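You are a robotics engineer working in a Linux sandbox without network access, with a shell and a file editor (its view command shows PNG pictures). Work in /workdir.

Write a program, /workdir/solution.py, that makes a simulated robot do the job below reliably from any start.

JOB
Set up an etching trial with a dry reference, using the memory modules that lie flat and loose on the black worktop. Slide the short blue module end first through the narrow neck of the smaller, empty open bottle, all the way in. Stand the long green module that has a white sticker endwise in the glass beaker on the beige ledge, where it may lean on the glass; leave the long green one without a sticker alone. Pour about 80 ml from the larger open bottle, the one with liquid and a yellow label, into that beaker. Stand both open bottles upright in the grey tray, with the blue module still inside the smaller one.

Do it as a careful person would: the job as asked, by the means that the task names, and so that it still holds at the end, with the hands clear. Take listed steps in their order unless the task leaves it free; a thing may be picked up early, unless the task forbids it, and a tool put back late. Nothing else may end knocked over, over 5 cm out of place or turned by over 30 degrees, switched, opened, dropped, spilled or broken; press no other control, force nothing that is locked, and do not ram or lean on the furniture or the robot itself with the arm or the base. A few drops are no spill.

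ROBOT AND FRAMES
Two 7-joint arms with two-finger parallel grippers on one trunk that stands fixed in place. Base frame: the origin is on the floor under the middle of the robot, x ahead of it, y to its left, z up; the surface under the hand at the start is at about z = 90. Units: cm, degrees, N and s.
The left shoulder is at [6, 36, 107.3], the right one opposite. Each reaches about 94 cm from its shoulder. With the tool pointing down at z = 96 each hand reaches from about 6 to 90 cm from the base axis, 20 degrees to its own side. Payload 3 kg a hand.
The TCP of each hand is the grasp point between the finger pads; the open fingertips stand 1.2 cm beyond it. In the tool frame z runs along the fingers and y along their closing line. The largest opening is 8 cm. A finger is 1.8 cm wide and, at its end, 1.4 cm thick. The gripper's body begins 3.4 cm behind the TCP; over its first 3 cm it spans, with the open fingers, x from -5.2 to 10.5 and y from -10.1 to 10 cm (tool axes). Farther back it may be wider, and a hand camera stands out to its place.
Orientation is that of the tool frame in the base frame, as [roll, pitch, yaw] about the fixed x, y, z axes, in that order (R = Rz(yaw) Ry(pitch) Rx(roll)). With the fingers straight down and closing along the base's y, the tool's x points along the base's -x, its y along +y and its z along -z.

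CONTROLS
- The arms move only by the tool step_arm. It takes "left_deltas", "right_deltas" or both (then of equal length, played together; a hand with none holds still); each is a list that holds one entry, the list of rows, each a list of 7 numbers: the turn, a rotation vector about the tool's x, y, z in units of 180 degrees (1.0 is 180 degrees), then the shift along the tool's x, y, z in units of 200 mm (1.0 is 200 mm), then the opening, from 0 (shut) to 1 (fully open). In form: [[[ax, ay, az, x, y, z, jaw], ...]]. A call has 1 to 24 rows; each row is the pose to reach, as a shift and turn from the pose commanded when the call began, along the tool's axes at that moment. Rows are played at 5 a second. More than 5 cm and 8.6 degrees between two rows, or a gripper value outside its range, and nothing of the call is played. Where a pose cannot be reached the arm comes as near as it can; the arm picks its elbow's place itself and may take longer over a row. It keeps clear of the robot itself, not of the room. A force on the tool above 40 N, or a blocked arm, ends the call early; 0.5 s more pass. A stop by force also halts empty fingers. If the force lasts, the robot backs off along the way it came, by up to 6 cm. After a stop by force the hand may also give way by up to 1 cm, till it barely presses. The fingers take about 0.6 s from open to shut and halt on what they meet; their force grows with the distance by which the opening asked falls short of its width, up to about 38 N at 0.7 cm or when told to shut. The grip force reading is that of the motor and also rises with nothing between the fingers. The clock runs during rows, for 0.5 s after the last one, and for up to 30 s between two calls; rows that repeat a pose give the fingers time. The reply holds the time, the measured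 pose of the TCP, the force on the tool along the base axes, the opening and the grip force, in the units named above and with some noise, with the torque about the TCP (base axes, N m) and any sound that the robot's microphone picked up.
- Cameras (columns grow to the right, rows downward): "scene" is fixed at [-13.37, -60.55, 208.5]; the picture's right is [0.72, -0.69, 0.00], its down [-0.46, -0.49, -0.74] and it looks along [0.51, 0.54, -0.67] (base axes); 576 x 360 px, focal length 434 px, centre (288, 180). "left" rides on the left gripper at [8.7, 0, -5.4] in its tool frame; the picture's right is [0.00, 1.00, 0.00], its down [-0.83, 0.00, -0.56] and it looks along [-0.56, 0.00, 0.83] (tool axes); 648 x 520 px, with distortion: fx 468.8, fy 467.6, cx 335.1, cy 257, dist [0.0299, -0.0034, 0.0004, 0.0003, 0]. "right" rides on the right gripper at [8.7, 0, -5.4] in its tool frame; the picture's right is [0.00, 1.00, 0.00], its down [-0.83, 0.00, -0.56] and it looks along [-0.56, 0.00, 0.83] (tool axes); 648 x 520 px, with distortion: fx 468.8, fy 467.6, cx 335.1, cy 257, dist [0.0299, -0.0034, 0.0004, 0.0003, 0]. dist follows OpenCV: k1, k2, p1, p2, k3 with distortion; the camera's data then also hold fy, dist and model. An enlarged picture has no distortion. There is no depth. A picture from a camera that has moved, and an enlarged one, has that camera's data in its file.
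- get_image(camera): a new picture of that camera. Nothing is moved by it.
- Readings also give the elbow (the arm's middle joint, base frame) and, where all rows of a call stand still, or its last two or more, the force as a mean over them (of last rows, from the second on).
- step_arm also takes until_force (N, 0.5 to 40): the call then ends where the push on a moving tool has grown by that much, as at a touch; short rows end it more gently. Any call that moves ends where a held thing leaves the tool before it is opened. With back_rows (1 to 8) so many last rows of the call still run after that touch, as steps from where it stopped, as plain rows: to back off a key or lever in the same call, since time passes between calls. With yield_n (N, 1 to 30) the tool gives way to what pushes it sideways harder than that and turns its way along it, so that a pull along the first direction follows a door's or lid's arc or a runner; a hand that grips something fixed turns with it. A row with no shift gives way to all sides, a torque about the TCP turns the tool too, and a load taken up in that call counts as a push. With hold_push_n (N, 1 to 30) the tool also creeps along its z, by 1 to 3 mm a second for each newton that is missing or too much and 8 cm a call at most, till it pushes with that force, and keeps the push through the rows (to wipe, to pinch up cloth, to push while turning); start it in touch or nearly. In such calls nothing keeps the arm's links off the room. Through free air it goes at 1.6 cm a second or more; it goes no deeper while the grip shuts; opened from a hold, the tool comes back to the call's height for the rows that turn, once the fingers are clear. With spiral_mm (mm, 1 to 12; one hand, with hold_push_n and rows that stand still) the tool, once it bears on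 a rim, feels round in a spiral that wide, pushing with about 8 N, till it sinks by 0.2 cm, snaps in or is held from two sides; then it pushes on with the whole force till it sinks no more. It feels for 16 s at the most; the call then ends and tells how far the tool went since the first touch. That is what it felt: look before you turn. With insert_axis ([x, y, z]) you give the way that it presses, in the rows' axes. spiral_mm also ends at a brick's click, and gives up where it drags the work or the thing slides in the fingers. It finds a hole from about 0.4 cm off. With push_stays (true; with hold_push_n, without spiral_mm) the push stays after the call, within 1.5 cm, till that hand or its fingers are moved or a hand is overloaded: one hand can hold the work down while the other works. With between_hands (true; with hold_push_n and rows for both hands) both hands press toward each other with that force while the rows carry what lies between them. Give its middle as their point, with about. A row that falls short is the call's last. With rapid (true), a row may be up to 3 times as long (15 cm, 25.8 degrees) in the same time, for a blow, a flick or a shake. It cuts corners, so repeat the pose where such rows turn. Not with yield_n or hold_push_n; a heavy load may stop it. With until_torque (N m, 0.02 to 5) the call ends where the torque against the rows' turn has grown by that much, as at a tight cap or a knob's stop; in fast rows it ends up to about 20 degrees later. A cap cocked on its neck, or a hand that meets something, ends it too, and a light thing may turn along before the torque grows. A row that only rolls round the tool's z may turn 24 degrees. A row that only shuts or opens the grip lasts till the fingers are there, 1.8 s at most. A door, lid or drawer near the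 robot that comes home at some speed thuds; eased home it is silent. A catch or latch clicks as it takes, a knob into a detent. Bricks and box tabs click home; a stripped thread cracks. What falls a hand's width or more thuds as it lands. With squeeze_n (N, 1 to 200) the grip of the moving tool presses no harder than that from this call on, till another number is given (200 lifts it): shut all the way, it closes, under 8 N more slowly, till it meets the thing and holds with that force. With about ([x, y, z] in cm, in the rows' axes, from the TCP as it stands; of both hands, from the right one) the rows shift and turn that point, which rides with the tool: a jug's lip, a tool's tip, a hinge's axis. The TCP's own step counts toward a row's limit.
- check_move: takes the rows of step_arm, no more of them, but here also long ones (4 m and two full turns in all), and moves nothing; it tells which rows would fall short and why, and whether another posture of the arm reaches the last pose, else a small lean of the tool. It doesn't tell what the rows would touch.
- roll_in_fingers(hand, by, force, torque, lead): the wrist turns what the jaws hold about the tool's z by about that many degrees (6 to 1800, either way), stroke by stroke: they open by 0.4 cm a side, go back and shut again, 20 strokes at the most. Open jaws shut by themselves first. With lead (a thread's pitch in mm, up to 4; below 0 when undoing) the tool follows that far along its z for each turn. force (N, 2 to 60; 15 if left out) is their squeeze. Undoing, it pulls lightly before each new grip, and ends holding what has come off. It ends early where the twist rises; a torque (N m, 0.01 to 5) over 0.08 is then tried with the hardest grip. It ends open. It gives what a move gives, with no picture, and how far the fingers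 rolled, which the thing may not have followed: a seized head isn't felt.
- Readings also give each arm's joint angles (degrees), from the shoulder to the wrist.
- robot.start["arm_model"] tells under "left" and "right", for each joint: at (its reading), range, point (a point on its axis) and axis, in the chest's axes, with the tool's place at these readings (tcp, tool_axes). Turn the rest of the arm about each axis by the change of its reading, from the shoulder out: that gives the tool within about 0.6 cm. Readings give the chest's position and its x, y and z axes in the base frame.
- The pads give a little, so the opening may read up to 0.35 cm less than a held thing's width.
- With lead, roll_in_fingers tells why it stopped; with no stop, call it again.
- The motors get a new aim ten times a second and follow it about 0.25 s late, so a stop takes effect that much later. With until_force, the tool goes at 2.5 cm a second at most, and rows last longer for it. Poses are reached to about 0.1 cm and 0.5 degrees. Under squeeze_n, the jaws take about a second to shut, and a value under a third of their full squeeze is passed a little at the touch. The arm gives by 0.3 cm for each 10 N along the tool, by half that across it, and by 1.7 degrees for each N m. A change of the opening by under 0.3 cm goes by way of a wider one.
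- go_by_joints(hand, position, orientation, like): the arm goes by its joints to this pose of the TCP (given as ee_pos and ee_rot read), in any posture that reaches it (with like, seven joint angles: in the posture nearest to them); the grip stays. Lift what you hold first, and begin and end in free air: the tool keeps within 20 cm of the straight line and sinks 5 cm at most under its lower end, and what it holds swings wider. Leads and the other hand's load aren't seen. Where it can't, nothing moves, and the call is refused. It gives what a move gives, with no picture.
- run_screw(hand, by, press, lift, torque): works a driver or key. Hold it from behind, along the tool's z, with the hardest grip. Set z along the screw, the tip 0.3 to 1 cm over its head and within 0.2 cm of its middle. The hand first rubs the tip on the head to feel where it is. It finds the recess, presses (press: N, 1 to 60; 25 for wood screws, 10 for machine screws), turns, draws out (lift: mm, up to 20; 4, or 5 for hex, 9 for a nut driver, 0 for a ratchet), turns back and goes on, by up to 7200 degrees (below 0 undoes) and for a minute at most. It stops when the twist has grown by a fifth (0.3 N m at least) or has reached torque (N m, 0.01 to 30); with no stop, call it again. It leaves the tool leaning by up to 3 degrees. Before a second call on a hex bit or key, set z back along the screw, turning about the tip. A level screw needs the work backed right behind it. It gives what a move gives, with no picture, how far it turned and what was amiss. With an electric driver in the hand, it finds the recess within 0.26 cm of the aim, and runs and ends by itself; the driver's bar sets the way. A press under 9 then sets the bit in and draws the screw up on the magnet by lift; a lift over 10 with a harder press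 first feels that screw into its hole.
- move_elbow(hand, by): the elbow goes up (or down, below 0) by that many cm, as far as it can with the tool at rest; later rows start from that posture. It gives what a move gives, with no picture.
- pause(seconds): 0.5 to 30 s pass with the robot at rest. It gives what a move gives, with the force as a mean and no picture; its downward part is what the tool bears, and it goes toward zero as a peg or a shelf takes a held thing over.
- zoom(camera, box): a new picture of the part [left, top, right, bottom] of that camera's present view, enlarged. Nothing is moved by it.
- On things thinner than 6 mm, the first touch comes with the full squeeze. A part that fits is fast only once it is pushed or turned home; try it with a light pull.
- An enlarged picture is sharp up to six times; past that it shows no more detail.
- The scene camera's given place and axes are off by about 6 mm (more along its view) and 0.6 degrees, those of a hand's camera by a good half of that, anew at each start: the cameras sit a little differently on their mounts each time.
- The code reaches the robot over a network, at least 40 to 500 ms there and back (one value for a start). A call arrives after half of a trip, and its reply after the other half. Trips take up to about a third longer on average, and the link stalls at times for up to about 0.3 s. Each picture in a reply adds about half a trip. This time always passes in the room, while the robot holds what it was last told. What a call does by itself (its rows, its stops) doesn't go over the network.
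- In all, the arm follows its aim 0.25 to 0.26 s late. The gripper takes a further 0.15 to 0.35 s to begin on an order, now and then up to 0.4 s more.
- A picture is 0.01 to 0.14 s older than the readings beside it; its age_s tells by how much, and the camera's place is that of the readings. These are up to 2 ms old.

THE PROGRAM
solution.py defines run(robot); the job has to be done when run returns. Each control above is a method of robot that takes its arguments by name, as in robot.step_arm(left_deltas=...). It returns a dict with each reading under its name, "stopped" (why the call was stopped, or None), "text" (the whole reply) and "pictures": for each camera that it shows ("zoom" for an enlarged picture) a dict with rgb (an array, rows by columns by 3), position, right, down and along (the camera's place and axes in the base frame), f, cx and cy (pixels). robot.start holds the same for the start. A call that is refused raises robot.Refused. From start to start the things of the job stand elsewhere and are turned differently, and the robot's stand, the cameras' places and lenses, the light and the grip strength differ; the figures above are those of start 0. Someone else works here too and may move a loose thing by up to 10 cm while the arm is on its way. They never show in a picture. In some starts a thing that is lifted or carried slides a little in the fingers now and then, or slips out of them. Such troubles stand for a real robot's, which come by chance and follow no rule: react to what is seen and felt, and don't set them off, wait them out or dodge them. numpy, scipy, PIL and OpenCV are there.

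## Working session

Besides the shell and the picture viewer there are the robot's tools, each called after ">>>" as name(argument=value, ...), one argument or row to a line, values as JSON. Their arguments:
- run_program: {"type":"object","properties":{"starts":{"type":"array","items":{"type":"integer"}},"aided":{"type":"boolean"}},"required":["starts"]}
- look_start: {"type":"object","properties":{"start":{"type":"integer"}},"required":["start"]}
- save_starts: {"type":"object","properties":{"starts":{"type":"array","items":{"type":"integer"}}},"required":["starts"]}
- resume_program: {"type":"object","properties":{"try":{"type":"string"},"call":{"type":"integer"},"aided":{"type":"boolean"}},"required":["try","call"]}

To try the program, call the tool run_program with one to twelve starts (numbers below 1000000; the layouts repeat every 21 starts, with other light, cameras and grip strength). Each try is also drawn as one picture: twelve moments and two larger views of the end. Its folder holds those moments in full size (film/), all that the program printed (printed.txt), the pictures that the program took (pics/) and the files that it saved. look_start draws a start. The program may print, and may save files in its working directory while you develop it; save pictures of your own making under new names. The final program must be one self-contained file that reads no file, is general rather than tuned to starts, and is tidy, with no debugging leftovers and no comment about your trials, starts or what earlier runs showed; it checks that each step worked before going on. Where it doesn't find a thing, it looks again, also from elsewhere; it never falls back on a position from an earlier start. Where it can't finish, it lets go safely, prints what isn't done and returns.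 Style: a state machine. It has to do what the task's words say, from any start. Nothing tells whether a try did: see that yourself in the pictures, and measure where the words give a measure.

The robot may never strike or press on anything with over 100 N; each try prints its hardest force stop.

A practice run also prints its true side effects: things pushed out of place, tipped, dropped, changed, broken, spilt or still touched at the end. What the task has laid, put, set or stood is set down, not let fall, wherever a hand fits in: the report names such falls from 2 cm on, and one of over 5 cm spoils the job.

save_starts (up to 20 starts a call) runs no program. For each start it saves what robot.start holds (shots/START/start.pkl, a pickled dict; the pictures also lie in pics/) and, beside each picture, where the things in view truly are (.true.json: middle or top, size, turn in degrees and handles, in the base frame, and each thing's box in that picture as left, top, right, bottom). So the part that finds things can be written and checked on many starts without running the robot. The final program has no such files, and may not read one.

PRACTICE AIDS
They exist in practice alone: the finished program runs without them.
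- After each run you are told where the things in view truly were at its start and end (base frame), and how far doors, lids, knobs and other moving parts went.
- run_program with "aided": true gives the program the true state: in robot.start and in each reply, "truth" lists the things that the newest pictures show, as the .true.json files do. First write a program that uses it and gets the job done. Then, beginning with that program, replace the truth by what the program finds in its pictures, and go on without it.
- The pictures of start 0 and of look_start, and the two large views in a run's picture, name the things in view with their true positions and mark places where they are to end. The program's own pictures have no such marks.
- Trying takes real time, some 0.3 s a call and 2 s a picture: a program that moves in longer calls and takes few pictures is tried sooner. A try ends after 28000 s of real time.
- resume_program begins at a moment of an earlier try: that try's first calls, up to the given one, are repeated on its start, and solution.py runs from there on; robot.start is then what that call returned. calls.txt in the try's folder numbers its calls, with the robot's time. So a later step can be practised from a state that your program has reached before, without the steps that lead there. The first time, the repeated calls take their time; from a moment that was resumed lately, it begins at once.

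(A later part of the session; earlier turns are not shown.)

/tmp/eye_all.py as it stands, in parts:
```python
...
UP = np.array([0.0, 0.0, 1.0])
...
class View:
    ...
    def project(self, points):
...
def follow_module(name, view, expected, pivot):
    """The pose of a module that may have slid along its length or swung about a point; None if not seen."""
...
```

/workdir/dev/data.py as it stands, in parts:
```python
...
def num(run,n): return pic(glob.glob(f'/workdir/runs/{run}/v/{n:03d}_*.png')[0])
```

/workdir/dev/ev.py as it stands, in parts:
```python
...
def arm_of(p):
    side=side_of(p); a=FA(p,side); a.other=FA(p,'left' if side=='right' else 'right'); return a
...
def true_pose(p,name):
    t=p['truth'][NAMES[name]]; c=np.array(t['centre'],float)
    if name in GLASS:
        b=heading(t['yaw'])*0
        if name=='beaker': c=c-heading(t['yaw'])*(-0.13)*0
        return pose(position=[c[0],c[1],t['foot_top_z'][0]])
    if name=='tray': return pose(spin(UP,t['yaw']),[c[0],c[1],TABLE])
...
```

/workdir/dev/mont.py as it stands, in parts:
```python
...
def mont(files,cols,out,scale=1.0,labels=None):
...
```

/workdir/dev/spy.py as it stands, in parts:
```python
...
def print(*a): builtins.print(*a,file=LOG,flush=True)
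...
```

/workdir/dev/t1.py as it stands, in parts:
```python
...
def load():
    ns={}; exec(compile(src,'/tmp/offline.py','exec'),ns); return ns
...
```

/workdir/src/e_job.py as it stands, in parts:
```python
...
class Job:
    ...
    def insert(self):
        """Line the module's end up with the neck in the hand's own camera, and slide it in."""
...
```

```bash
cd /workdir; cat src/b_arm.py src/c_move.py
```

```text
# ---------------------------------------------------------------- arm model

JOINT_AXES = (2, 1, 2, 1, 2, 1, 2)
JOINT_OFFSETS = np.array([[0, 0, 0], [0, 0, 0], [0, 0, 0], [8.25, 0, 31.6], [-8.25, 0, 38.4],
                          [0, 0, 0], [-8.8, 0, 20.7]])
# Balls (x, y, z, radius) that enclose the right arm's links, in the frame of the joint before each.
LINK_BALLS = [
    [(0, -6, 0, 7), (0, 0, -10, 7), (0, 0, -20, 7)],
    [(0, 6, 0, 7), (0, 2, 7, 7), (0, 0, 16, 7)],
    [(0, 0, 23, 7), (5, 2, 29, 7), (8.25, 5, 31.6, 6.5)],
    [(0, -5, 0, 6.5), (-4, -1, 4, 7), (-8.25, 0, 9, 7)],
    [(0, 0, -22, 6.5), (0, 4, -17, 6), (0, 7.5, -12, 4.8), (0, 9, -6.5, 4.8), (0, 8, 0, 6), (0, 3.5, 0, 6)],
    [(0, 0, 0, 6), (-4.5, 0, -1, 5.8), (-8.8, 0, -3.5, 5.8), (-8.8, 0, 1.5, 5.4)],
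]
HAND_BALLS = np.array(
    [(0, y, z, 2.3) for y in np.linspace(-8.2, 8.2, 8) for z in (-5.3, -8.4)]
    + [(0, y, -12, 2.6) for y in (-7.5, 7.5)]
    + [(0, 0, -14.5, 4.8), (-3.8, 0, -5.6, 2), (-3.8, 0, -7, 2), (5.5, 0, -8, 1.7), (9.25, 0, -6.4, 2.1)])
TOOL_LINK = 6
MOST_LEAN_BACK = 58   # of the upper arm; farther back the elbow comes near the trunk
CAMERA_MOUNT = pose(np.column_stack([(0, 1, 0), (-0.8263, 0, -0.5633), (-0.5633, 0, 0.8263)]), (8.65, 0, -5.35))

Grip = namedtuple("Grip", "name pose")   # a held thing and its pose in the tool frame


def thing_balls(name):
    """Balls that enclose a bottle or a module, in its own frame."""
    if name in MODULES:
        length, width, _ = MODULES[name]
        return np.array([(x, y, 0, 1.0) for x in np.linspace(0.7 - length / 2, length / 2 - 0.7, 7)
                         for y in (0.8 - width / 2, width / 2 - 0.8)])
    glass = GLASS[name]
    foot = [(*heading(a)[:2] * (glass.radius - 1), 1.1, 1.1) for a in range(0, 360, 45)]
    body = [(0, 0, z, glass.radius) for z in np.linspace(glass.radius, glass.shoulder - 2, 3)]
    return np.array(foot + body + [(0, 0, glass.height - 1.5, glass.neck + 0.3)])


def tool_balls(opening, grip=None):
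    """Balls that enclose the hand and what it holds, in the tool frame."""
    balls = [HAND_BALLS] + [(0, side * (opening / 2 + out), z, radius) for side in (1, -1)
                            for out, z, radius in ((0.7, 0.1, 1.2), (2.0, -2.2, 1.4))]
    if grip:
        load = thing_balls(grip.name)
        balls.append(np.c_[apply(grip.pose, load[:, :3]), load[:, 3]])
    return np.vstack(balls)


class Chain:
    """Kinematics of one arm; the left one is the mirror image of the right one."""

    def __init__(self, start, side):
        model = start["arm_model"][side]
        self.limits = np.array(model["range"], float)
        self.limits[1, 0] = -MOST_LEAN_BACK
        self.shoulder = np.add(start["chest position"], model["point"][0])
        mirror = np.sign(model["axis"][0][2])
        self.signs = np.array([mirror, 1] * 3 + [mirror])
        self.ball_links = [link for link, balls in enumerate(LINK_BALLS) for _ in balls]
        self.link_balls = np.vstack(LINK_BALLS) * (1, mirror, 1, 1)

    def frames(self, postures):
        angles = np.radians(np.atleast_2d(postures) * self.signs)
        R, P = np.zeros((len(angles), 7, 3, 3)), np.zeros((len(angles), 7, 3))
        rotation, position = np.eye(3), self.shoulder
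        for j, axis in enumerate(JOINT_AXES):
            position = position + rotation @ JOINT_OFFSETS[j]
            rotation = rotation @ axis_turns(axis, angles[:, j])
            R[:, j], P[:, j] = rotation, position
        return R, P

    def tool(self, posture):
        R, P = self.frames(posture)
        return pose(R[0, TOOL_LINK], P[0, TOOL_LINK])

    def balls(self, postures, tool):
        """Centres of the balls in each posture, and their radii."""
        R, P = self.frames(postures)
        links = self.ball_links + [TOOL_LINK] * len(tool)
        local = np.vstack([self.link_balls, tool])
        return np.einsum("nkab,kb->nka", R[:, links], local[:, :3]) + P[:, links], local[:, 3]

    def slack(self, postures):
        """Degrees left to the nearest joint limit or to a stretched elbow."""
        to_limit = np.minimum(postures - self.limits[:, 0], self.limits[:, 1] - postures).min(-1)
        return np.minimum(to_limit, postures[..., 3] - 32)

    def postures(self, T):
        """Postures that reach a tool pose: closed form, for a sweep of the last joint."""
        upper, fore, wrist = JOINT_OFFSETS[[3, 4, 6]]
        a, b = np.linalg.norm(upper), np.linalg.norm(fore)
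        q7 = np.radians(np.arange(*self.limits[6], 3.0)) * self.signs[6]
        R6 = T[:3, :3] @ axis_turns(2, -q7)
        reach = T[:3, 3] - R6 @ wrist - self.shoulder
        found = []
        with np.errstate(invalid="ignore"):
            q4 = np.arccos(upper @ fore / (a * b)) + np.arccos(((reach ** 2).sum(1) - a * a - b * b) / (2 * a * b))
            in4, in6 = axis_turns(1, -q4) @ upper + fore, np.einsum("nab,na->nb", R6, reach)
            for flip in (1, -1):
                q6 = np.arctan2(-in6[:, 0], in6[:, 2]) + flip * np.arccos(in4[:, 2] / np.hypot(in6[:, 0], in6[:, 2]))
                in5 = np.einsum("nab,nb->na", axis_turns(1, q6), in6)
                q5 = np.arctan2(0, in4[:, 0]) - np.arctan2(in5[:, 1], in5[:, 0])
                M = R6 @ axis_turns(1, -q6) @ axis_turns(2, -q5) @ axis_turns(1, -q4)
                for s in (1, -1):
                    found.append(np.column_stack([np.arctan2(s * M[:, 1, 2], s * M[:, 0, 2]), s * np.arccos(M[:, 2, 2]),
                                                  np.arctan2(s * M[:, 2, 1], -s * M[:, 2, 0]), q4, q5, q6, q7]))
            middle = self.limits.mean(1)
            postures = wrap(np.degrees(np.vstack(found)) * self.signs - middle) + middle
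            return postures[self.slack(postures) > 8]

    def track(self, posture, poses):
        """The postures that step_arm passes on its way through the poses; None if it would stall."""
        passed = [np.array(posture, float)]
        for goal in densify([self.tool(posture)] + list(poses), 2.0, 5.0)[1:]:
            R, P = self.frames(passed[-1])
            joints = R[0, range(7), :, JOINT_AXES] * self.signs[:, None]
            jacobian = np.hstack([np.cross(joints, P[0, TOOL_LINK] - P[0]), joints]).T
            error = np.r_[goal[:3, 3] - P[0, TOOL_LINK], rotation_between(R[0, TOOL_LINK], goal)]
            q = passed[-1] + np.degrees(jacobian.T @ np.linalg.solve(jacobian @ jacobian.T + 1e-6 * np.eye(6), error))
            if np.abs(q - passed[-1]).max() > 20 or self.slack(q) < min(4, self.slack(passed[0]) - 1):
                return None
            passed.append(q)
        return np.array(passed)


# ---------------------------------------------------------------- room model

LEDGE_DEPTH = 31.5
FAR = 200.0
# The hood and its fixed equipment as (x from, x to, y from, y to, z from, z to), measured from
# the corner where the ledge's far edge meets the hood's right wall.
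HOOD = np.array([
    (-LEDGE_DEPTH, FAR, -10, FAR, -FAR, TABLE - 1.2),    # ledge and worktop
    (-6.5, FAR, -FAR, 0, 0, FAR),                        # right wall
    (-12, 0, -12, 2, 0, 110),                            # plug and cord
    (-6, FAR, -FAR, FAR, 164, FAR),                      # sash
    (19, FAR, 27, FAR, 0, 148),                          # pump, stand and flasks
    (15.5, 25, 34, 47, 95.5, 99.5),                      # middle of the pump's hose
    (17.8, 25, 27, 34, 95.5, 101),                       # its end
    (8.5, 25, 49.5, 62, 0, 99),                          # flow cell
    (4.5, 25, 59.5, 78, 0, 96.5),                        # board rack
    (15, 25, 48, 74, 0, 111),                            # capped bottles
])
MAST = np.array([(-40, -10, -12, 12, 0, 175)])
NEAREST_CORNER = np.array([50.0, -37.0])   # keep-out bound that holds until the hood has been seen
OVERHEAD = TABLE + 16                      # whatever is higher passes over every loose thing


def box_distance(points, low, high):
    """Distance of points from a box; below zero inside it."""
    outside = np.moveaxis(np.maximum(low - points, points - high), -1, 0)
    return np.sqrt(sum(np.maximum(part, 0) ** 2 for part in outside)) + np.minimum(reduce(np.maximum, outside), 0)


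def thing_distance(name, local):
    """Distance of points, given in a thing's own frame, from that thing."""
    if name in GLASS:
        glass = GLASS[name]
        profile = np.stack([np.hypot(local[..., 0], local[..., 1]), local[..., 2]], -1)
        return np.minimum(box_distance(profile, -FAR, (glass.radius, glass.shoulder)),
                          box_distance(profile, -FAR, (glass.neck, glass.height)))
    if name == "tray":
        half = TRAY * (0.5, 0.5, 1)
        hollow = half + (-0.5, -0.5, FAR)
        return np.maximum(box_distance(local, -half, half), -box_distance(local, -hollow, hollow))
    return box_distance(local, -MODULES[name] / 2, MODULES[name] / 2)


class Room:
    """Where things are, and how near a set of balls comes to them."""

    def __init__(self):
        self.corner = NEAREST_CORNER
        self.things = {}   # name: pose, of everything that has been seen and is not held

    def place(self, name):
        return self.things[name][:3, 3]

    def lies_flat(self, name):
        return name not in GLASS and name != "tray" and self.place(name)[2] < TABLE + 1.5

    def clearance(self, centres, radii, ignore=()):
        boxes = np.vstack([HOOD + np.repeat([*self.corner, 0], 2), MAST])
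        distance = box_distance(centres[..., None, :], boxes[:, ::2], boxes[:, 1::2]).min(-1)
        for name, T in self.things.items():
            if name not in ignore and not self.lies_flat(name):
                distance = np.minimum(distance, thing_distance(name, apply(inverse(T), centres)))
        return (distance - radii).min(-1)


# ---------------------------------------------------------------- moving an arm

SAFE_GAP = 0.8       # least clearance on a path that the tool follows exactly
ROOMY_GAP = 3.5      # clearance that is sought everywhere, and kept on the way between places
Option = namedtuple("Option", "cost poses note", defaults=(None,))
Plan = namedtuple("Plan", "cost option poses postures")


def overhead(T, balls):
    """The tool pose, raised till the tool and its load pass over every loose thing."""
    lowest = (apply(T, balls[:, :3])[:, 2] - balls[:, 3]).min()
    return shifted(T, UP * max(0, OVERHEAD - lowest))


def cheapest_first(options, work_out, least_extra):
    """Yield the plans for the options in about the order of their cost, working out no more than that takes."""
    waiting, ready = sorted(options, key=lambda option: option.cost), []
    while waiting or ready:
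        if ready and (not waiting or ready[0].cost < waiting[0].cost + least_extra):
            yield ready.pop(0)
        else:
            ready = sorted([*ready, *work_out(waiting.pop(0))], key=lambda plan: plan.cost)


class Arm:
    """One arm: its readings, what it holds, planning and moving."""

    def __init__(self, robot, side, room):
        self.robot, self.side, self.room = robot, side, room
        self.outwards = 1 if side == "left" else -1
        self.chain = Chain(robot.start, side)
        self.other = None
        self.asked_opening = FULL_OPENING
        self.grip = None
        self.origin = None                # where the held thing was taken from
        self.claimed = np.zeros((0, 7))   # postures it is about to pass, which the other arm keeps clear of
        self.lens = None                  # a picture of its camera, for the camera's data
        self.mount_error = np.eye(4)      # of that camera
        self.random = np.random.default_rng(0)
        self.read(robot.start)
        self.home = self.posture

    def read(self, reply):
        self.T = pose(Rotation.from_euler("xyz", reply[f"{self.side}_ee_rot"], degrees=True).as_matrix(),
                      reply[f"{self.side}_ee_pos"])
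        self.posture = np.array(reply[f"{self.side}_joint angles"])
        self.opening = reply[f"{self.side}_opening"]

    def call(self, control, **arguments):
        try:
            reply = getattr(self.robot, control)(**arguments)
        except self.robot.Refused as refusal:
            raise Trouble(f"{control} was refused: {refusal}") from refusal
        self.read(reply)
        self.other.read(reply)
        return reply

    # ---- planning

    def balls(self):
        return tool_balls(self.opening, self.grip)

    def occupied(self, ahead=True):
        """Centres and radii of the balls round this arm, where it is and, looking ahead, where it is about to be."""
        centres, radii = self.chain.balls(np.vstack([self.posture, self.claimed]) if ahead else self.posture, self.balls())
        return centres.reshape(-1, 3), np.tile(radii, len(centres))

    def clearance(self, postures, balls, ignore=(), ahead=True):
        centres, radii = self.chain.balls(postures, balls)
        theirs, their_radii = self.other.occupied(ahead)
        near = box_distance(theirs, centres.min((0, 1)), centres.max((0, 1))) < 20
        to_other = (cdist(centres.reshape(-1, 3), theirs[near]) - their_radii[near]).min(1, initial=FAR)
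        to_other = (to_other.reshape(-1, len(radii)) - radii).min(1) - 2
        tool = slice(len(self.chain.ball_links), None)
        to_own = (np.linalg.norm(centres[:, tool, None] - centres[:, None, :7], axis=-1)
                  - radii[tool, None] - radii[:7]).min((1, 2)) - 1
        return np.minimum(self.room.clearance(centres, radii, ignore), np.minimum(to_other, to_own))

    def discomfort(self, postures, balls, ignore):
        """For each posture a cost of being near things or joint limits; infinite when too near."""
        clearance = self.clearance(postures, balls, ignore)
        cost = np.maximum(ROOMY_GAP - clearance, 0) + (np.maximum(30 - self.chain.slack(postures), 0) / 13) ** 3
        return np.where(clearance < SAFE_GAP, np.inf, cost)

    def tool_fits(self, poses, balls, ignore=()):
        centres = np.array([apply(T, balls[:, :3]) for T in poses])
        return self.room.clearance(centres, balls[:, 3], ignore).min() >= SAFE_GAP

    def trace(self, posture, poses, balls, ignore=()):
        """The cost of following the poses from a posture, and the postures passed."""
        passed = self.chain.track(posture, poses)
        if passed is None or self.chain.slack(passed[1:]).min() < 8:
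            return np.inf, None
        return self.discomfort(passed[1:], balls, ignore).max(), passed

    def plans(self, options, balls, ignore=()):
        """Yield plans that come down from overhead and follow an option's poses."""

        def work_out(option):
            ends = self.chain.postures(option.poses[-1]) if self.tool_fits(option.poses, balls, ignore) else []
            if not len(ends):
                return
            poses = [overhead(option.poses[0], balls)] + option.poses
            change = np.abs(ends - self.posture)
            travel = (change.max(1) + change[:, [0, 2]].min(1) + np.abs(ends - self.home)[:, :3].max(1)) / 120
            costs = self.discomfort(ends, balls, ignore) + travel
            for _ in range(3):
                best = costs.argmin()
                if np.isfinite(costs[best]):
                    cost, passed = self.trace(ends[best], poses[::-1], balls, ignore)
                    if np.isfinite(cost):
                        yield Plan(option.cost + cost + travel[best], option, poses, passed[::-1])
                    costs[np.abs(ends - ends[best]).max(1) < 30] = np.inf

        return cheapest_first(options, work_out, 1.2)

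    def carry_plans(self, posture, options, grip):
        """Yield plans that take an open bottle upright, and as low as they can, to an option and through it."""
        balls, start = tool_balls(2 * GLASS[grip.name].radius, grip), self.chain.tool(posture)
        foot = (start @ grip.pose)[2, 3] - TABLE

        def work_out(option):
            if not self.tool_fits(option.poses, balls) or not len(self.chain.postures(option.poses[-1])):
                return
            goal_foot = (option.poses[0] @ grip.pose)[2, 3] - TABLE
            for height in (2.5, 5.5, 12, 16):
                way = [shifted(start, UP * (height - foot)),
                       shifted(option.poses[0], UP * max(0, height - goal_foot)), option.poses[0]]
                if self.tool_fits(densify(way, 2, 10), balls):
                    way_cost, passed = self.trace(posture, way, balls)
                    cost, rest = self.trace(passed[-1], option.poses, balls) if np.isfinite(way_cost) else (np.inf, None)
                    if np.isfinite(cost):
                        yield Plan(option.cost + max(cost, way_cost) + height / 6, option, way, rest)
                        return

        return cheapest_first(options, work_out, 3.0)

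    def route(self, goal):
        """Postures that lead to the goal in straight, clear joint moves (two growing trees)."""
        balls = self.balls()
        ends = np.array([self.posture, goal])

        def margin(postures):
            centres, radii = self.chain.balls(postures, balls)
            height = (centres[..., 2] - radii)[:, len(self.chain.ball_links) - 4:].min(1) - OVERHEAD
            return np.minimum(self.clearance(postures, balls, ahead=False), height + ROOMY_GAP + 1)

        def clear(a, b):
            way = np.linspace(a, b, int(np.abs(b - a).max() / 2) + 2)
            near_ends = (at_ends - 0.3 + np.abs(way[:, None] - ends).max(2) / 8).min(1)
            return (margin(way) >= np.minimum(ROOMY_GAP, near_ends)).all()

        at_ends = margin(ends)
        trees = [[ends[0]]], [[ends[1]]]
        way = list(ends) if clear(*ends) else None
        for attempt in range(300):
            if way:
                break
            own, opposite = trees[attempt % 2], trees[1 - attempt % 2]
            aim = self.random.normal(ends[0] + self.random.random() * (ends[1] - ends[0]), min(8 + attempt / 2, 50))
            branch = min(own, key=lambda b: np.linalg.norm(b[-1] - aim))
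            node = branch[-1] + (aim - branch[-1]) * min(1, 40 / np.abs(aim - branch[-1]).max())
            if self.chain.slack(node) > 8 and clear(branch[-1], node):
                own.append(branch + [node])
                rest = min(opposite, key=lambda b: np.linalg.norm(b[-1] - node))
                if clear(node, rest[-1]):
                    way = (own[-1] + rest[::-1])[::-1 if attempt % 2 else 1]
        if not way:
            return None
        short = [0]
        while short[-1] < len(way) - 1:
            short.append(next(k for k in range(len(way) - 1, short[-1], -1)
                              if k == short[-1] + 1 or clear(way[short[-1]], way[k])))
        return [way[k] for k in short[1:]]

    # ---- moving

    def travel(self, route):
        """Play a route, in pieces so short and straight that the arm keeps to it. Tells whether it did."""
        route, start = list(route), self.posture
        while route:
            tips = self.chain.frames(np.linspace(start, route[0], 9))[1][:, TOOL_LINK]
            stray = np.linalg.norm(tips - np.linspace(tips[0], tips[-1], 9), axis=1).max()
            sag = min(tips[0, 2], tips[-1, 2]) - tips[:, 2].min()
            if stray > 10 or sag > 3 or (np.abs(route[0] - start) > (50, 50, 50, 60, 60, 60, 100)).any():
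                route.insert(0, (start + route[0]) / 2)
                continue
            start = route.pop(0)
            T = self.chain.tool(start)
            self.check(self.call("go_by_joints", hand=self.side, position=T[:3, 3].tolist(), like=start.tolist(),
                                 orientation=Rotation.from_matrix(T[:3, :3]).as_euler("xyz", degrees=True).tolist()))
            if np.abs(self.posture - start).max() > 15:
                print("  POSTURE", self.posture.round(), start.round())
                return False
        return True

    def start_on(self, plan):
        """Travel to where a plan begins. Tells whether that was possible."""
        for _ in range(3):
            route = self.route(plan.postures[0])
            if not route:
                break
            if self.travel(route):
                self.claim(plan)
                return True
        return False

    def go(self, options):
        """Travel to overhead of the best option that can be carried out; None if there is none."""
        self.rise()
        return next((plan.option for plan in islice(self.plans(options, self.balls()), 10)
                     if self.start_on(plan)), None)

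    def claim(self, plan):
        self.claimed = plan.postures[np.linspace(0, len(plan.postures) - 1, 4).astype(int)]

    def rise(self):
        """Go straight up, out from among the loose things."""
        self.claimed = self.claimed[:0]
        above = overhead(self.T, self.balls())
        if gap(self.T, above)[0] > 1:
            self.follow([above])

    def park(self):
        """Get out of the other arm's way."""
        places = [self.chain.shoulder + heading(self.outwards * a) * 42 + UP * 20 for a in (50, 35, 65)]
        if min(np.linalg.norm(self.T[:3, 3] - place) for place in places) > 3:
            options = [Option(rank, [pose(axes(-UP, heading(a)), place)])
                       for rank, place in enumerate(places) for a in range(0, 360, 45)]
            if not self.go(options):
                raise Trouble(f"the {self.side} arm finds no way to the side")
        self.claimed = self.claimed[:0]

    def check(self, reply):
        if reply["stopped"]:
            raise Trouble(f"the {self.side} arm stopped: {reply['stopped']}")

    def play(self, poses, **extras):
        """One step_arm call with a row for each pose."""
        rows = []
        for T in poses:
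            step = inverse(self.T) @ T
            turn = Rotation.from_matrix(step[:3, :3]).as_rotvec() / np.pi
            rows.append([*turn.tolist(), *(step[:3, 3] / 20).tolist(), self.asked_opening / FULL_OPENING])
        return self.call("step_arm", **{f"{self.side}_deltas": [rows]}, **extras)

    def follow(self, poses, speed=12.0, turn_rate=24.0, **extras):
        """Move the tool through the poses, easing in and out. The speeds are means, a second."""
        fine = 8
        path = densify([self.T] + list(poses), speed / 5 / fine, turn_rate / 5 / fine)
        for part in np.array_split(np.arange(1, len(path)), int(np.ceil(len(path) / (24 * fine)))):
            count = min(24, int(np.ceil(len(part) / fine)) + 1)
            share = (1 - np.cos(np.pi * np.arange(1, count + 1) / count)) / 2
            self.check(self.play([path[part[0] - 1 + round(s * len(part))] for s in share], **extras))
        if gap(self.T, poses[-1])[0] > 1:
            raise Trouble(f"the {self.side} arm fell short")

    def feel(self, way, force, step=0.1):
        """Move along a vector until the push has grown by the force. Tells whether it has."""
        path = densify([self.T, shifted(self.T, way)], step, 1)[1:]
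        for k in range(0, len(path), 24):
            if self.play(path[k:k + 24], until_force=force)["stopped"]:
                self.check_grip()
                return True
        return False

    def set_opening(self, opening):
        self.asked_opening = opening
        self.play([self.T] * 3)

    def check_grip(self):
        if self.grip and self.opening < 2:
            raise Trouble(f"the {self.grip.name} has slipped out of the fingers")

    def take(self, name, width):
        """Shut the fingers on a thing of that width."""
        self.set_opening(0)
        if abs(self.opening - (width - 0.15)) > 0.35:
            found = self.opening
            self.set_opening(min(FULL_OPENING, found + 1.5))
            raise Trouble(f"the fingers shut to {found:.1f} cm on the {name}")
        self.origin = self.room.things.pop(name)
        self.grip = Grip(name, inverse(self.T) @ self.origin)

    def release(self, opening):
        self.room.things[self.grip.name], self.grip = self.T @ self.grip.pose, None
        self.set_opening(opening)

    def weigh(self, seconds):
        weight = -self.call("pause", seconds=seconds)[f"{self.side}_mean force"][2]
        self.check_grip()
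        return weight
```

```bash
cd /workdir; cat dev/spy.py dev/ev.py /tmp/h.py; ls dev runs; ls runs/013_start0/v | head -80
```

```text
import pickle, time, sys, builtins, traceback, os
OFFLINE='solution.py' not in sys._getframe().f_code.co_filename
LOG=sys.stdout if OFFLINE else open('log.txt','w')
def print(*a): builtins.print(*a,file=LOG,flush=True)
np.set_printoptions(precision=2, suppress=True, linewidth=200)
SPY=None; JOB=None; STATE=['']
class Spy:
    def __init__(s, robot): s.r=robot; s.start=robot.start; s.Refused=robot.Refused; s.n=0; s.truth={}; s.note(robot.start); s.t0=time.time()
    def note(s,r):
        t=r.get('truth') or []
        if isinstance(t,dict): t=t['things']
        for x in t:
            if 'centre' in x and 'size' in x:
                n=x['name']
                if n=='memory module':
                    if x['size'][1]<3.1:
                        if x['tilt']<45: s.truth['plain']=x
                        continue
                    if x['tilt']==90 and x['yaw']==-116: continue
                s.truth[n]=x
    def __getattr__(s,name):
        def f(**k):
            t=time.time(); s.n+=1; r=getattr(s.r,name)(**k); s.note(r)
            h='left' if ('left_deltas' in k or k.get('hand')=='left') else 'right'
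            ex={a:b for a,b in k.items() if a not in('left_deltas','right_deltas','position','orientation','like','hand')}
            if name=='pause': print(' ',s.n,name,ex,'t',r['clock'],'L',r['left_mean force'],r['left_opening'],'R',r['right_mean force'],r['right_opening'],'real %.1f'%(time.time()-t))
            elif 'clock' in r: print(' ',s.n,name[:4],h[0],ex or '','t',r['clock'],'STOP '+r['stopped'] if r['stopped'] else '',r[h+'_ee_pos'],'F',r[h+'_contact_force'],'open',r[h+'_opening'],'q',np.round(r[h+'_joint angles']).astype(int).tolist(),[l for l in r['text'].split('\n') if 'sound' in l or 'hear' in l or 'short' in l] or '')
            else:
                side=k['camera']; arm=getattr(JOB,side); STATE[1:]=[name[0]]; p=dict(r['pictures'][side if name=='get_image' else 'zoom'])
                if not OFFLINE:
                    p.update(T={a.side:a.T for a in JOB.arms},q={a.side:a.posture for a in JOB.arms},side=side,opening=arm.opening,truth=dict(s.truth),state=STATE[0],
                         grips={a.side:a.grip and tuple(a.grip) for a in JOB.arms},things=dict(JOB.room.things),corner=JOB.room.corner,left=len(JOB.todo),mount=arm.mount_error)
                    os.makedirs('v',exist_ok=True); fn='v/%03d_%s_%s%s'%(s.n,STATE[0],side[0],'z'*(name=='zoom')); cv2.imwrite(fn+'.png',p.pop('rgb')[...,::-1]); pickle.dump(p,open(fn+'.pkl','wb'))
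                print(' ',s.n,name,side)
            return r
        return f
def snap(arm): return arm.robot.get_image(camera=arm.side)
def _wrap(name):
    f=getattr(Job,name)
    def g(self):
        STATE[0]=name; print('==',name,'real %.0f'%(time.time()-SPY.t0)); return f(self)
    setattr(Job,name,g)
for _s in State:
    if _s is not State.DONE: _wrap(_s.name.lower())
def run(robot):
    global SPY,JOB
    SPY=Spy(robot); JOB=Job(SPY)
    try: JOB.run()
    except Exception: print(traceback.format_exc())
    print('END real %.0f'%(time.time()-SPY.t0))
import sys,glob,pickle,json,time; sys.path.insert(0,'/workdir/dev')
src=''.join(open('/workdir/'+f).read() for f in 'src/a_core.py src/b_arm.py src/c_move.py src/d_eye.py'.split())
open('/tmp/eye_all.py','w').write(src); exec(compile(src,'/tmp/eye_all.py','exec'))
from data import pic,num
from mont import mont
np.set_printoptions(precision=2, suppress=True, linewidth=200)
NAMES=dict(blue='laptop memory module',green='memory module',sample='sample bottle',etchant='etchant bottle',beaker='lab beaker',tray="laptop tray",plain="plain")
def given(p): return pose(Rotation.from_matrix(np.column_stack([p[a] for a in ("right","down","along")])).as_matrix(),p["position"])
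def draw(view,pats,scale=1,crop=None):
    im=cv2.resize(view.rgb[...,::-1],None,fx=scale,fy=scale,interpolation=cv2.INTER_CUBIC); allp=[]
    for pat,T in pats:
        uv=(view.project(apply(T,pat.points))+.5)*scale; allp.append(uv)
        for u in uv: cv2.circle(im,(int(u[0]*16-8),int(u[1]*16-8)),16,(0,0,255),-1,cv2.LINE_AA,4)
    if crop:
        c=np.vstack(allp).mean(0).astype(int); im=cv2.getRectSubPix(im,(crop,crop),(float(c[0]),float(c[1])))
    return im
import re,os
_cal={}
def mount_error(p):
    run=re.search(r'runs/([^/]+)',p['file']).group(1); side=side_of(p); key=(run.split('_')[1],side)
    if key not in _cal:
        if 'mount' in p and np.abs(p['mount']-np.eye(4)).max()>0: return p['mount']
        n=key[0][5:]; f=f'/workdir/shots/{n}/start.pkl'
        v=View(pickle.load(open(f,'rb'))['pictures'][side],np.eye(4)); P=finger_pattern()
        m=max((fit(P,pose(position=(0,0,z)),v,[.3,.3,.5,.35,.35,.35],(.7,.4,.2,.1,.06)) for z in (-1,-.5,0,.5,1)),key=lambda m:m.score)
        _cal[key]=inverse(m.pose)
    return _cal[key]
def side_of(p): return p.get('side') or min(p['T'],key=lambda s:np.linalg.norm(p['T'][s][:3,3]-p['position']))
_start=pickle.load(open('/workdir/shots/0/start.pkl','rb'))
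class FA:
    def __init__(s,p,side):
        s.T=p['T'][side]; s.opening=p['opening'] if side==side_of(p) else 8; s.chain=Chain(_start,side); s.side=side
        s.posture=p['q'][side] if 'q' in p else np.array([0,0,0,10,0,0,0.]); g=p.get('grips',{}).get(side); s.grip=g and Grip(*g)
    def balls(s): return tool_balls(s.opening,s.grip)
def arm_of(p):
    side=side_of(p); a=FA(p,side); a.other=FA(p,'left' if side=='right' else 'right'); return a
def view(p,own=True): return View(p,given(p)@mount_error(p),hiding_balls(arm_of(p)))
def true_pose(p,name):
    t=p['truth'][NAMES[name]]; c=np.array(t['centre'],float)
    if name in GLASS:
        b=heading(t['yaw'])*0
        if name=='beaker': c=c-heading(t['yaw'])*(-0.13)*0
        return pose(position=[c[0],c[1],t['foot_top_z'][0]])
    if name=='tray': return pose(spin(UP,t['yaw']),[c[0],c[1],TABLE])
    return pose(spin(UP,t['yaw']+(180 if name in("green","plain") else 0)),c)
def true_corner(p): return np.array(p['truth']['column stand']['centre'][:2])-[98.9,21.9]+[63.2,-43.5]
import sys; sys.path.insert(0,'dev')
from ev import *
for n in (33,40,42,44,75,84):
    p=num('013_start0',n); v=view(p); a=arm_of(p); name,g=a.grip
    if name=='green': g=g@pose(spin(UP,180))
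    t=time.time(); T=follow_module(name,v,a.T@g,a.T[:3,3])
    for sl,sw in ((1.0,0),(-.4,12)):
        T2=follow_module(name,v,a.T@pose(spin((0,1,0),sw))@g@pose(position=(sl,0,0)),a.T[:3,3]) ; print('     ',np.round(gap(T,T2),2),'%.1fs'%(time.time()-t))
for n in (40,44,52,85,159,161,177,181):
    p=num('013_start0',n); print(n,'%.3f'%blue_share(view(p),true_pose(p,'sample')[:3,3],1.5,5.5),end=' | ')
dev:
base.py
build.sh
data.py
e1.py
e2.py
e3.py
ev.py
fake.py
k1.py
k2.py
k3.py
kin.py
kin2.py
level.py
mont.py
ortho.py
spy.py
stub.py
t1.py
tab.py
x1.py
x2.py
x3.py
x4.py
x5.py
x6.py
x7.py
x_common.py

runs:
002_start1
004_start0
005_start0
006_start0
007_start0
008_start0
009_start0
010_start0
011_start1
011_start10
011_start11
011_start12
011_start2
011_start3
011_start4
011_start5
011_start6
011_start7
011_start8
011_start9
012_start6
013_start0
014_start11
014_start13
014_start14
014_start15
014_start17
014_start2
014_start20
014_start5
007_orient_l.pkl
007_orient_l.png
010_orient_r.pkl
010_orient_r.png
015_survey_l.pkl
015_survey_l.png
018_survey_r.pkl
018_survey_r.png
024_pick_module_r.pkl
024_pick_module_r.png
026_pick_module_r.pkl
026_pick_module_r.png
028_pick_module_r.pkl
028_pick_module_r.png
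033_pick_module_r.pkl
033_pick_module_r.png
040_insert_r.pkl
040_insert_r.png
042_insert_r.pkl
042_insert_r.png
044_insert_r.pkl
044_insert_r.png
052_insert_r.pkl
052_insert_r.png
055_survey_l.pkl
055_survey_l.png
060_survey_r.pkl
060_survey_r.png
066_pick_module_r.pkl
066_pick_module_r.png
068_pick_module_r.pkl
068_pick_module_r.png
070_pick_module_r.pkl
070_pick_module_r.png
075_pick_module_r.pkl
075_pick_module_r.png
084_stand_r.pkl
084_stand_r.png
085_stand_l.pkl
085_stand_l.png
087_stand_l.pkl
087_stand_l.png
093_stand_l.pkl
093_stand_l.png
097_survey_l.pkl
097_survey_l.png
102_survey_r.pkl
102_survey_r.png
108_pick_bottle_l.pkl
108_pick_bottle_l.png
110_pick_bottle_l.pkl
110_pick_bottle_l.png
117_pour_r.pkl
117_pour_r.png
119_pour_r.pkl
119_pour_r.png
121_pour_r.pkl
121_pour_r.png
123_pour_r.pkl
123_pour_r.png
127_pour_r.pkl
127_pour_r.png
131_pour_r.pkl
131_pour_r.png
139_stow_r.pkl
139_stow_r.png
141_stow_r.pkl
141_stow_r.png
143_stow_r.pkl
143_stow_r.png
149_stow_r.pkl
149_stow_r.png
153_survey_l.pkl
153_survey_l.png
155_survey_r.pkl
155_survey_r.png
159_pick_bottle_r.pkl
159_pick_bottle_r.png
161_pick_bottle_r.pkl
161_pick_bottle_r.png
```

```bash
cd /workdir; cat dev/mont.py dev/data.py; mkdir -p viz; python - <<'E'
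import cv2,numpy as np
a=[cv2.imread(f'runs/013_start0/v/{n}.png') for n in ('044_insert_r','052_insert_r','159_pick_bottle_r','161_pick_bottle_r')]
cv2.imwrite('viz/b1.png',np.vstack([np.hstack(a[:2]),np.hstack(a[2:])]))
E
```

```text
import cv2,numpy as np,sys
def mont(files,cols,out,scale=1.0,labels=None):
    ims=[cv2.imread(f) if isinstance(f,str) else f for f in files]
    h=max(i.shape[0] for i in ims); w=max(i.shape[1] for i in ims)
    rows=(len(ims)+cols-1)//cols
    M=np.zeros((rows*h,cols*w,3),np.uint8)
    for k,i in enumerate(ims):
        i=i.copy()
        if labels: cv2.putText(i,str(labels[k]),(5,20),0,0.7,(0,0,255),2)
        M[k//cols*h:k//cols*h+i.shape[0],k%cols*w:k%cols*w+i.shape[1]]=i
    if scale!=1: M=cv2.resize(M,None,fx=scale,fy=scale,interpolation=cv2.INTER_AREA if scale<1 else cv2.INTER_CUBIC)
    cv2.imwrite(out,M)
if __name__=='__main__':
    for c in ['left','right','scene']:
        for j,r in enumerate([range(0,6),range(6,12),range(12,18),range(18,24)]):
            mont([f'shots/{s}/pics/000_{c}.png' for s in r],3,f'viz/{c}{j}.png',1,list(r))
import glob,pickle,cv2,numpy as np
def pic(f):
    f=f[:-4] if f.endswith(('.png','.pkl')) else f
    p=pickle.load(open(f+'.pkl','rb'))
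    if 'rgb' not in p: p['rgb']=cv2.imread(f+'.png')[...,::-1].copy()
    p['file']=f; return p
def num(run,n): return pic(glob.glob(f'/workdir/runs/{run}/v/{n:03d}_*.png')[0])
```

View /workdir/viz/b1.png

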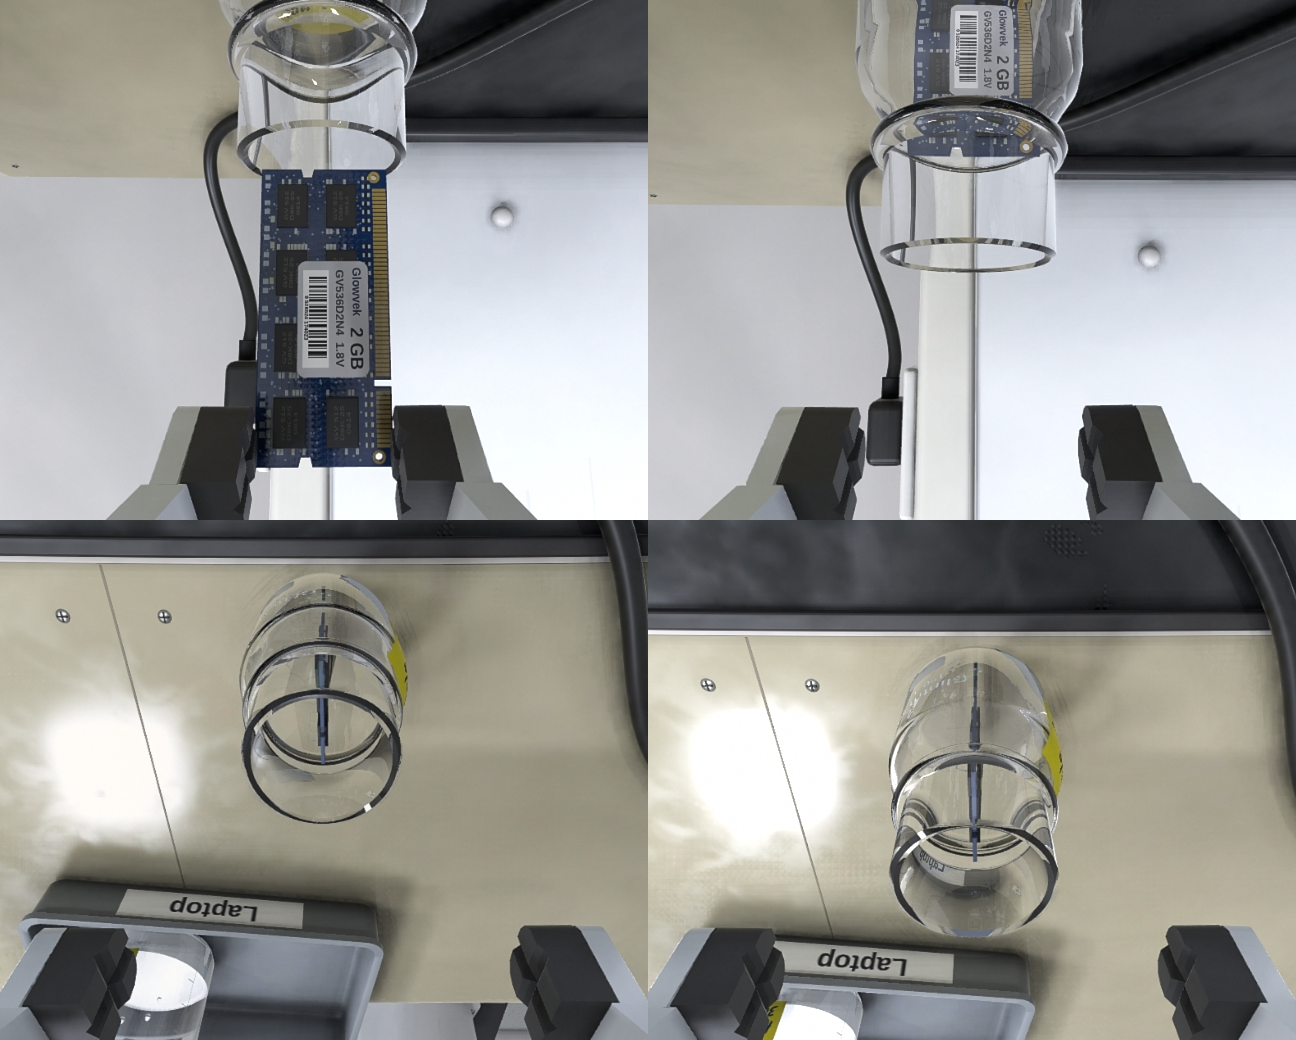

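```bash
cd /workdir; cat > /tmp/b.py <<'E'
import sys; sys.path.insert(0,'dev')
from ev import *
ims=[]
for n in (40,44,52,85,159,161,177,181):
    p=num('013_start0',n); v=view(p); place=true_pose(p,'sample')[:3,3]
    L=np.log(cv2.GaussianBlur(v.rgb.astype(np.float32),(0,0),1)+14)
    d=L[...,2]-np.maximum(L[...,0],L[...,1]); d2=L[...,2]-L[...,0]
    im=v.rgb[...,::-1].copy(); im[(d>0.08)&(d2>0.18)]=(0,0,255); im[(d>0.13)&(d2>0.25)]=(0,255,0)
    for z in range(0,10):
        u=v.project(place+UP*z); cv2.circle(im,(int(u[0]),int(u[1])),2,(0,255,255),-1)
    ims.append(im)
mont(ims,4,'viz/b2.png',0.7)
E
python /tmp/b.py
```

```text
(no output)
```

View /workdir/viz/b2.png

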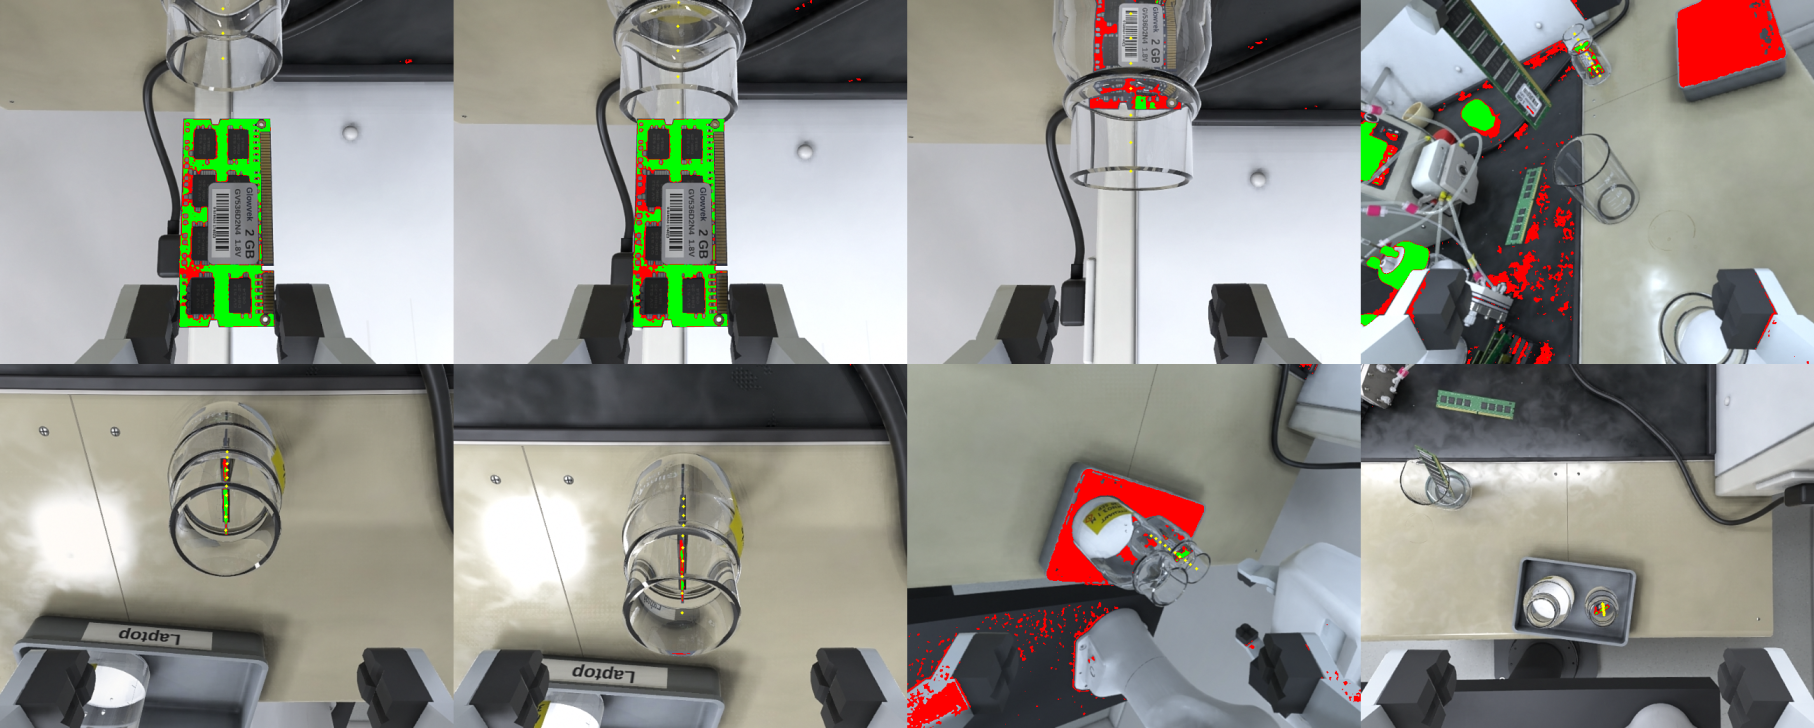

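```bash
cd /workdir; cat > /tmp/b.py <<'E'
import sys; sys.path.insert(0,'dev')
from ev import *
for s in range(0,24):
    st=pickle.load(open(f'shots/{s}/start.pkl','rb'))
    o=[]
    for side in ('left','right'):
        rgb=st['pictures'][side]['rgb']; L=np.log(rgb.astype(np.float32)+14)
        a=np.median(np.vstack([L[490:515,5:40].reshape(-1,3),L[490:515,610:645].reshape(-1,3)]),0)
        o.append('%.2f B-R %.2f B-G %.2f'%(a[1],a[2]-a[0],a[2]-a[1]))
    print(s,o)
p=num('013_start0',44); v=view(p); a=arm_of(p); name,g=a.grip
T=follow_module(name,v,a.T@g,a.T[:3,3])
p=num('013_start0',52); v=view(p); pl=true_pose(p,'sample')[:3,3]
E=T.copy(); E[:3,3]=pl+UP*(0.4+3.38)
follow_module('blue',v,E,pl)
E[:3,3]=pl+UP*(0.4+3.38+4.5)
follow_module('blue',v,E,pl)
E
python /tmp/b.py
```

```text
0 ['5.41 B-R 0.17 B-G 0.08', '5.23 B-R 0.08 B-G 0.05']
1 ['5.35 B-R -0.07 B-G -0.03', '4.89 B-R -0.10 B-G -0.03']
2 ['5.04 B-R -0.03 B-G -0.01', '4.73 B-R -0.13 B-G -0.05']
3 ['5.19 B-R 0.06 B-G 0.03', '5.12 B-R 0.07 B-G 0.04']
4 ['5.19 B-R 0.03 B-G 0.01', '5.14 B-R -0.04 B-G -0.04']
5 ['5.17 B-R 0.10 B-G 0.06', '5.06 B-R 0.07 B-G 0.04']
6 ['5.06 B-R 0.03 B-G 0.01', '4.96 B-R -0.04 B-G -0.02']
7 ['5.06 B-R 0.05 B-G 0.02', '5.06 B-R 0.02 B-G 0.01']
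8 ['5.18 B-R 0.04 B-G 0.03', '5.12 B-R 0.07 B-G 0.02']
9 ['4.84 B-R -0.05 B-G -0.02', '4.86 B-R -0.07 B-G -0.04']
10 ['5.28 B-R 0.02 B-G 0.04', '5.16 B-R -0.01 B-G 0.00']
11 ['5.44 B-R 0.08 B-G 0.04', '5.18 B-R 0.00 B-G 0.00']
12 ['5.29 B-R 0.01 B-G 0.01', '4.95 B-R -0.09 B-G -0.04']
13 ['5.13 B-R -0.05 B-G -0.02', '4.91 B-R -0.04 B-G -0.01']
14 ['4.43 B-R -0.01 B-G -0.01', '5.11 B-R -0.02 B-G -0.02']
15 ['5.15 B-R 0.06 B-G 0.02', '5.11 B-R 0.06 B-G 0.02']
16 ['5.26 B-R 0.13 B-G 0.07', '5.02 B-R 0.01 B-G 0.01']
17 ['5.03 B-R -0.04 B-G -0.03', '4.87 B-R -0.06 B-G -0.03']
18 ['5.46 B-R -0.03 B-G -0.03', '4.97 B-R 0.02 B-G -0.01']
19 ['4.96 B-R 0.02 B-G 0.00', '4.78 B-R -0.02 B-G 0.00']
20 ['5.26 B-R 0.05 B-G 0.01', '4.16 B-R 0.00 B-G -0.02']
21 ['5.24 B-R 0.03 B-G 0.02', '4.95 B-R -0.04 B-G -0.01']
22 ['5.30 B-R 0.02 B-G 0.01', '5.15 B-R 0.01 B-G -0.01']
23 ['5.21 B-R -0.04 B-G -0.01', '5.08 B-R -0.06 B-G -0.03']
  module 0.99 [ 0.32 -0.06 -0.01] [ 0.86 -2.78  0.21]
  module 0.87 [-0.09 -0.13  0.05] [-0.29  3.91 -1.67]
  module 0.69 [ 2.44 -0.21  2.92] [-2.22 23.11 -3.26]
```

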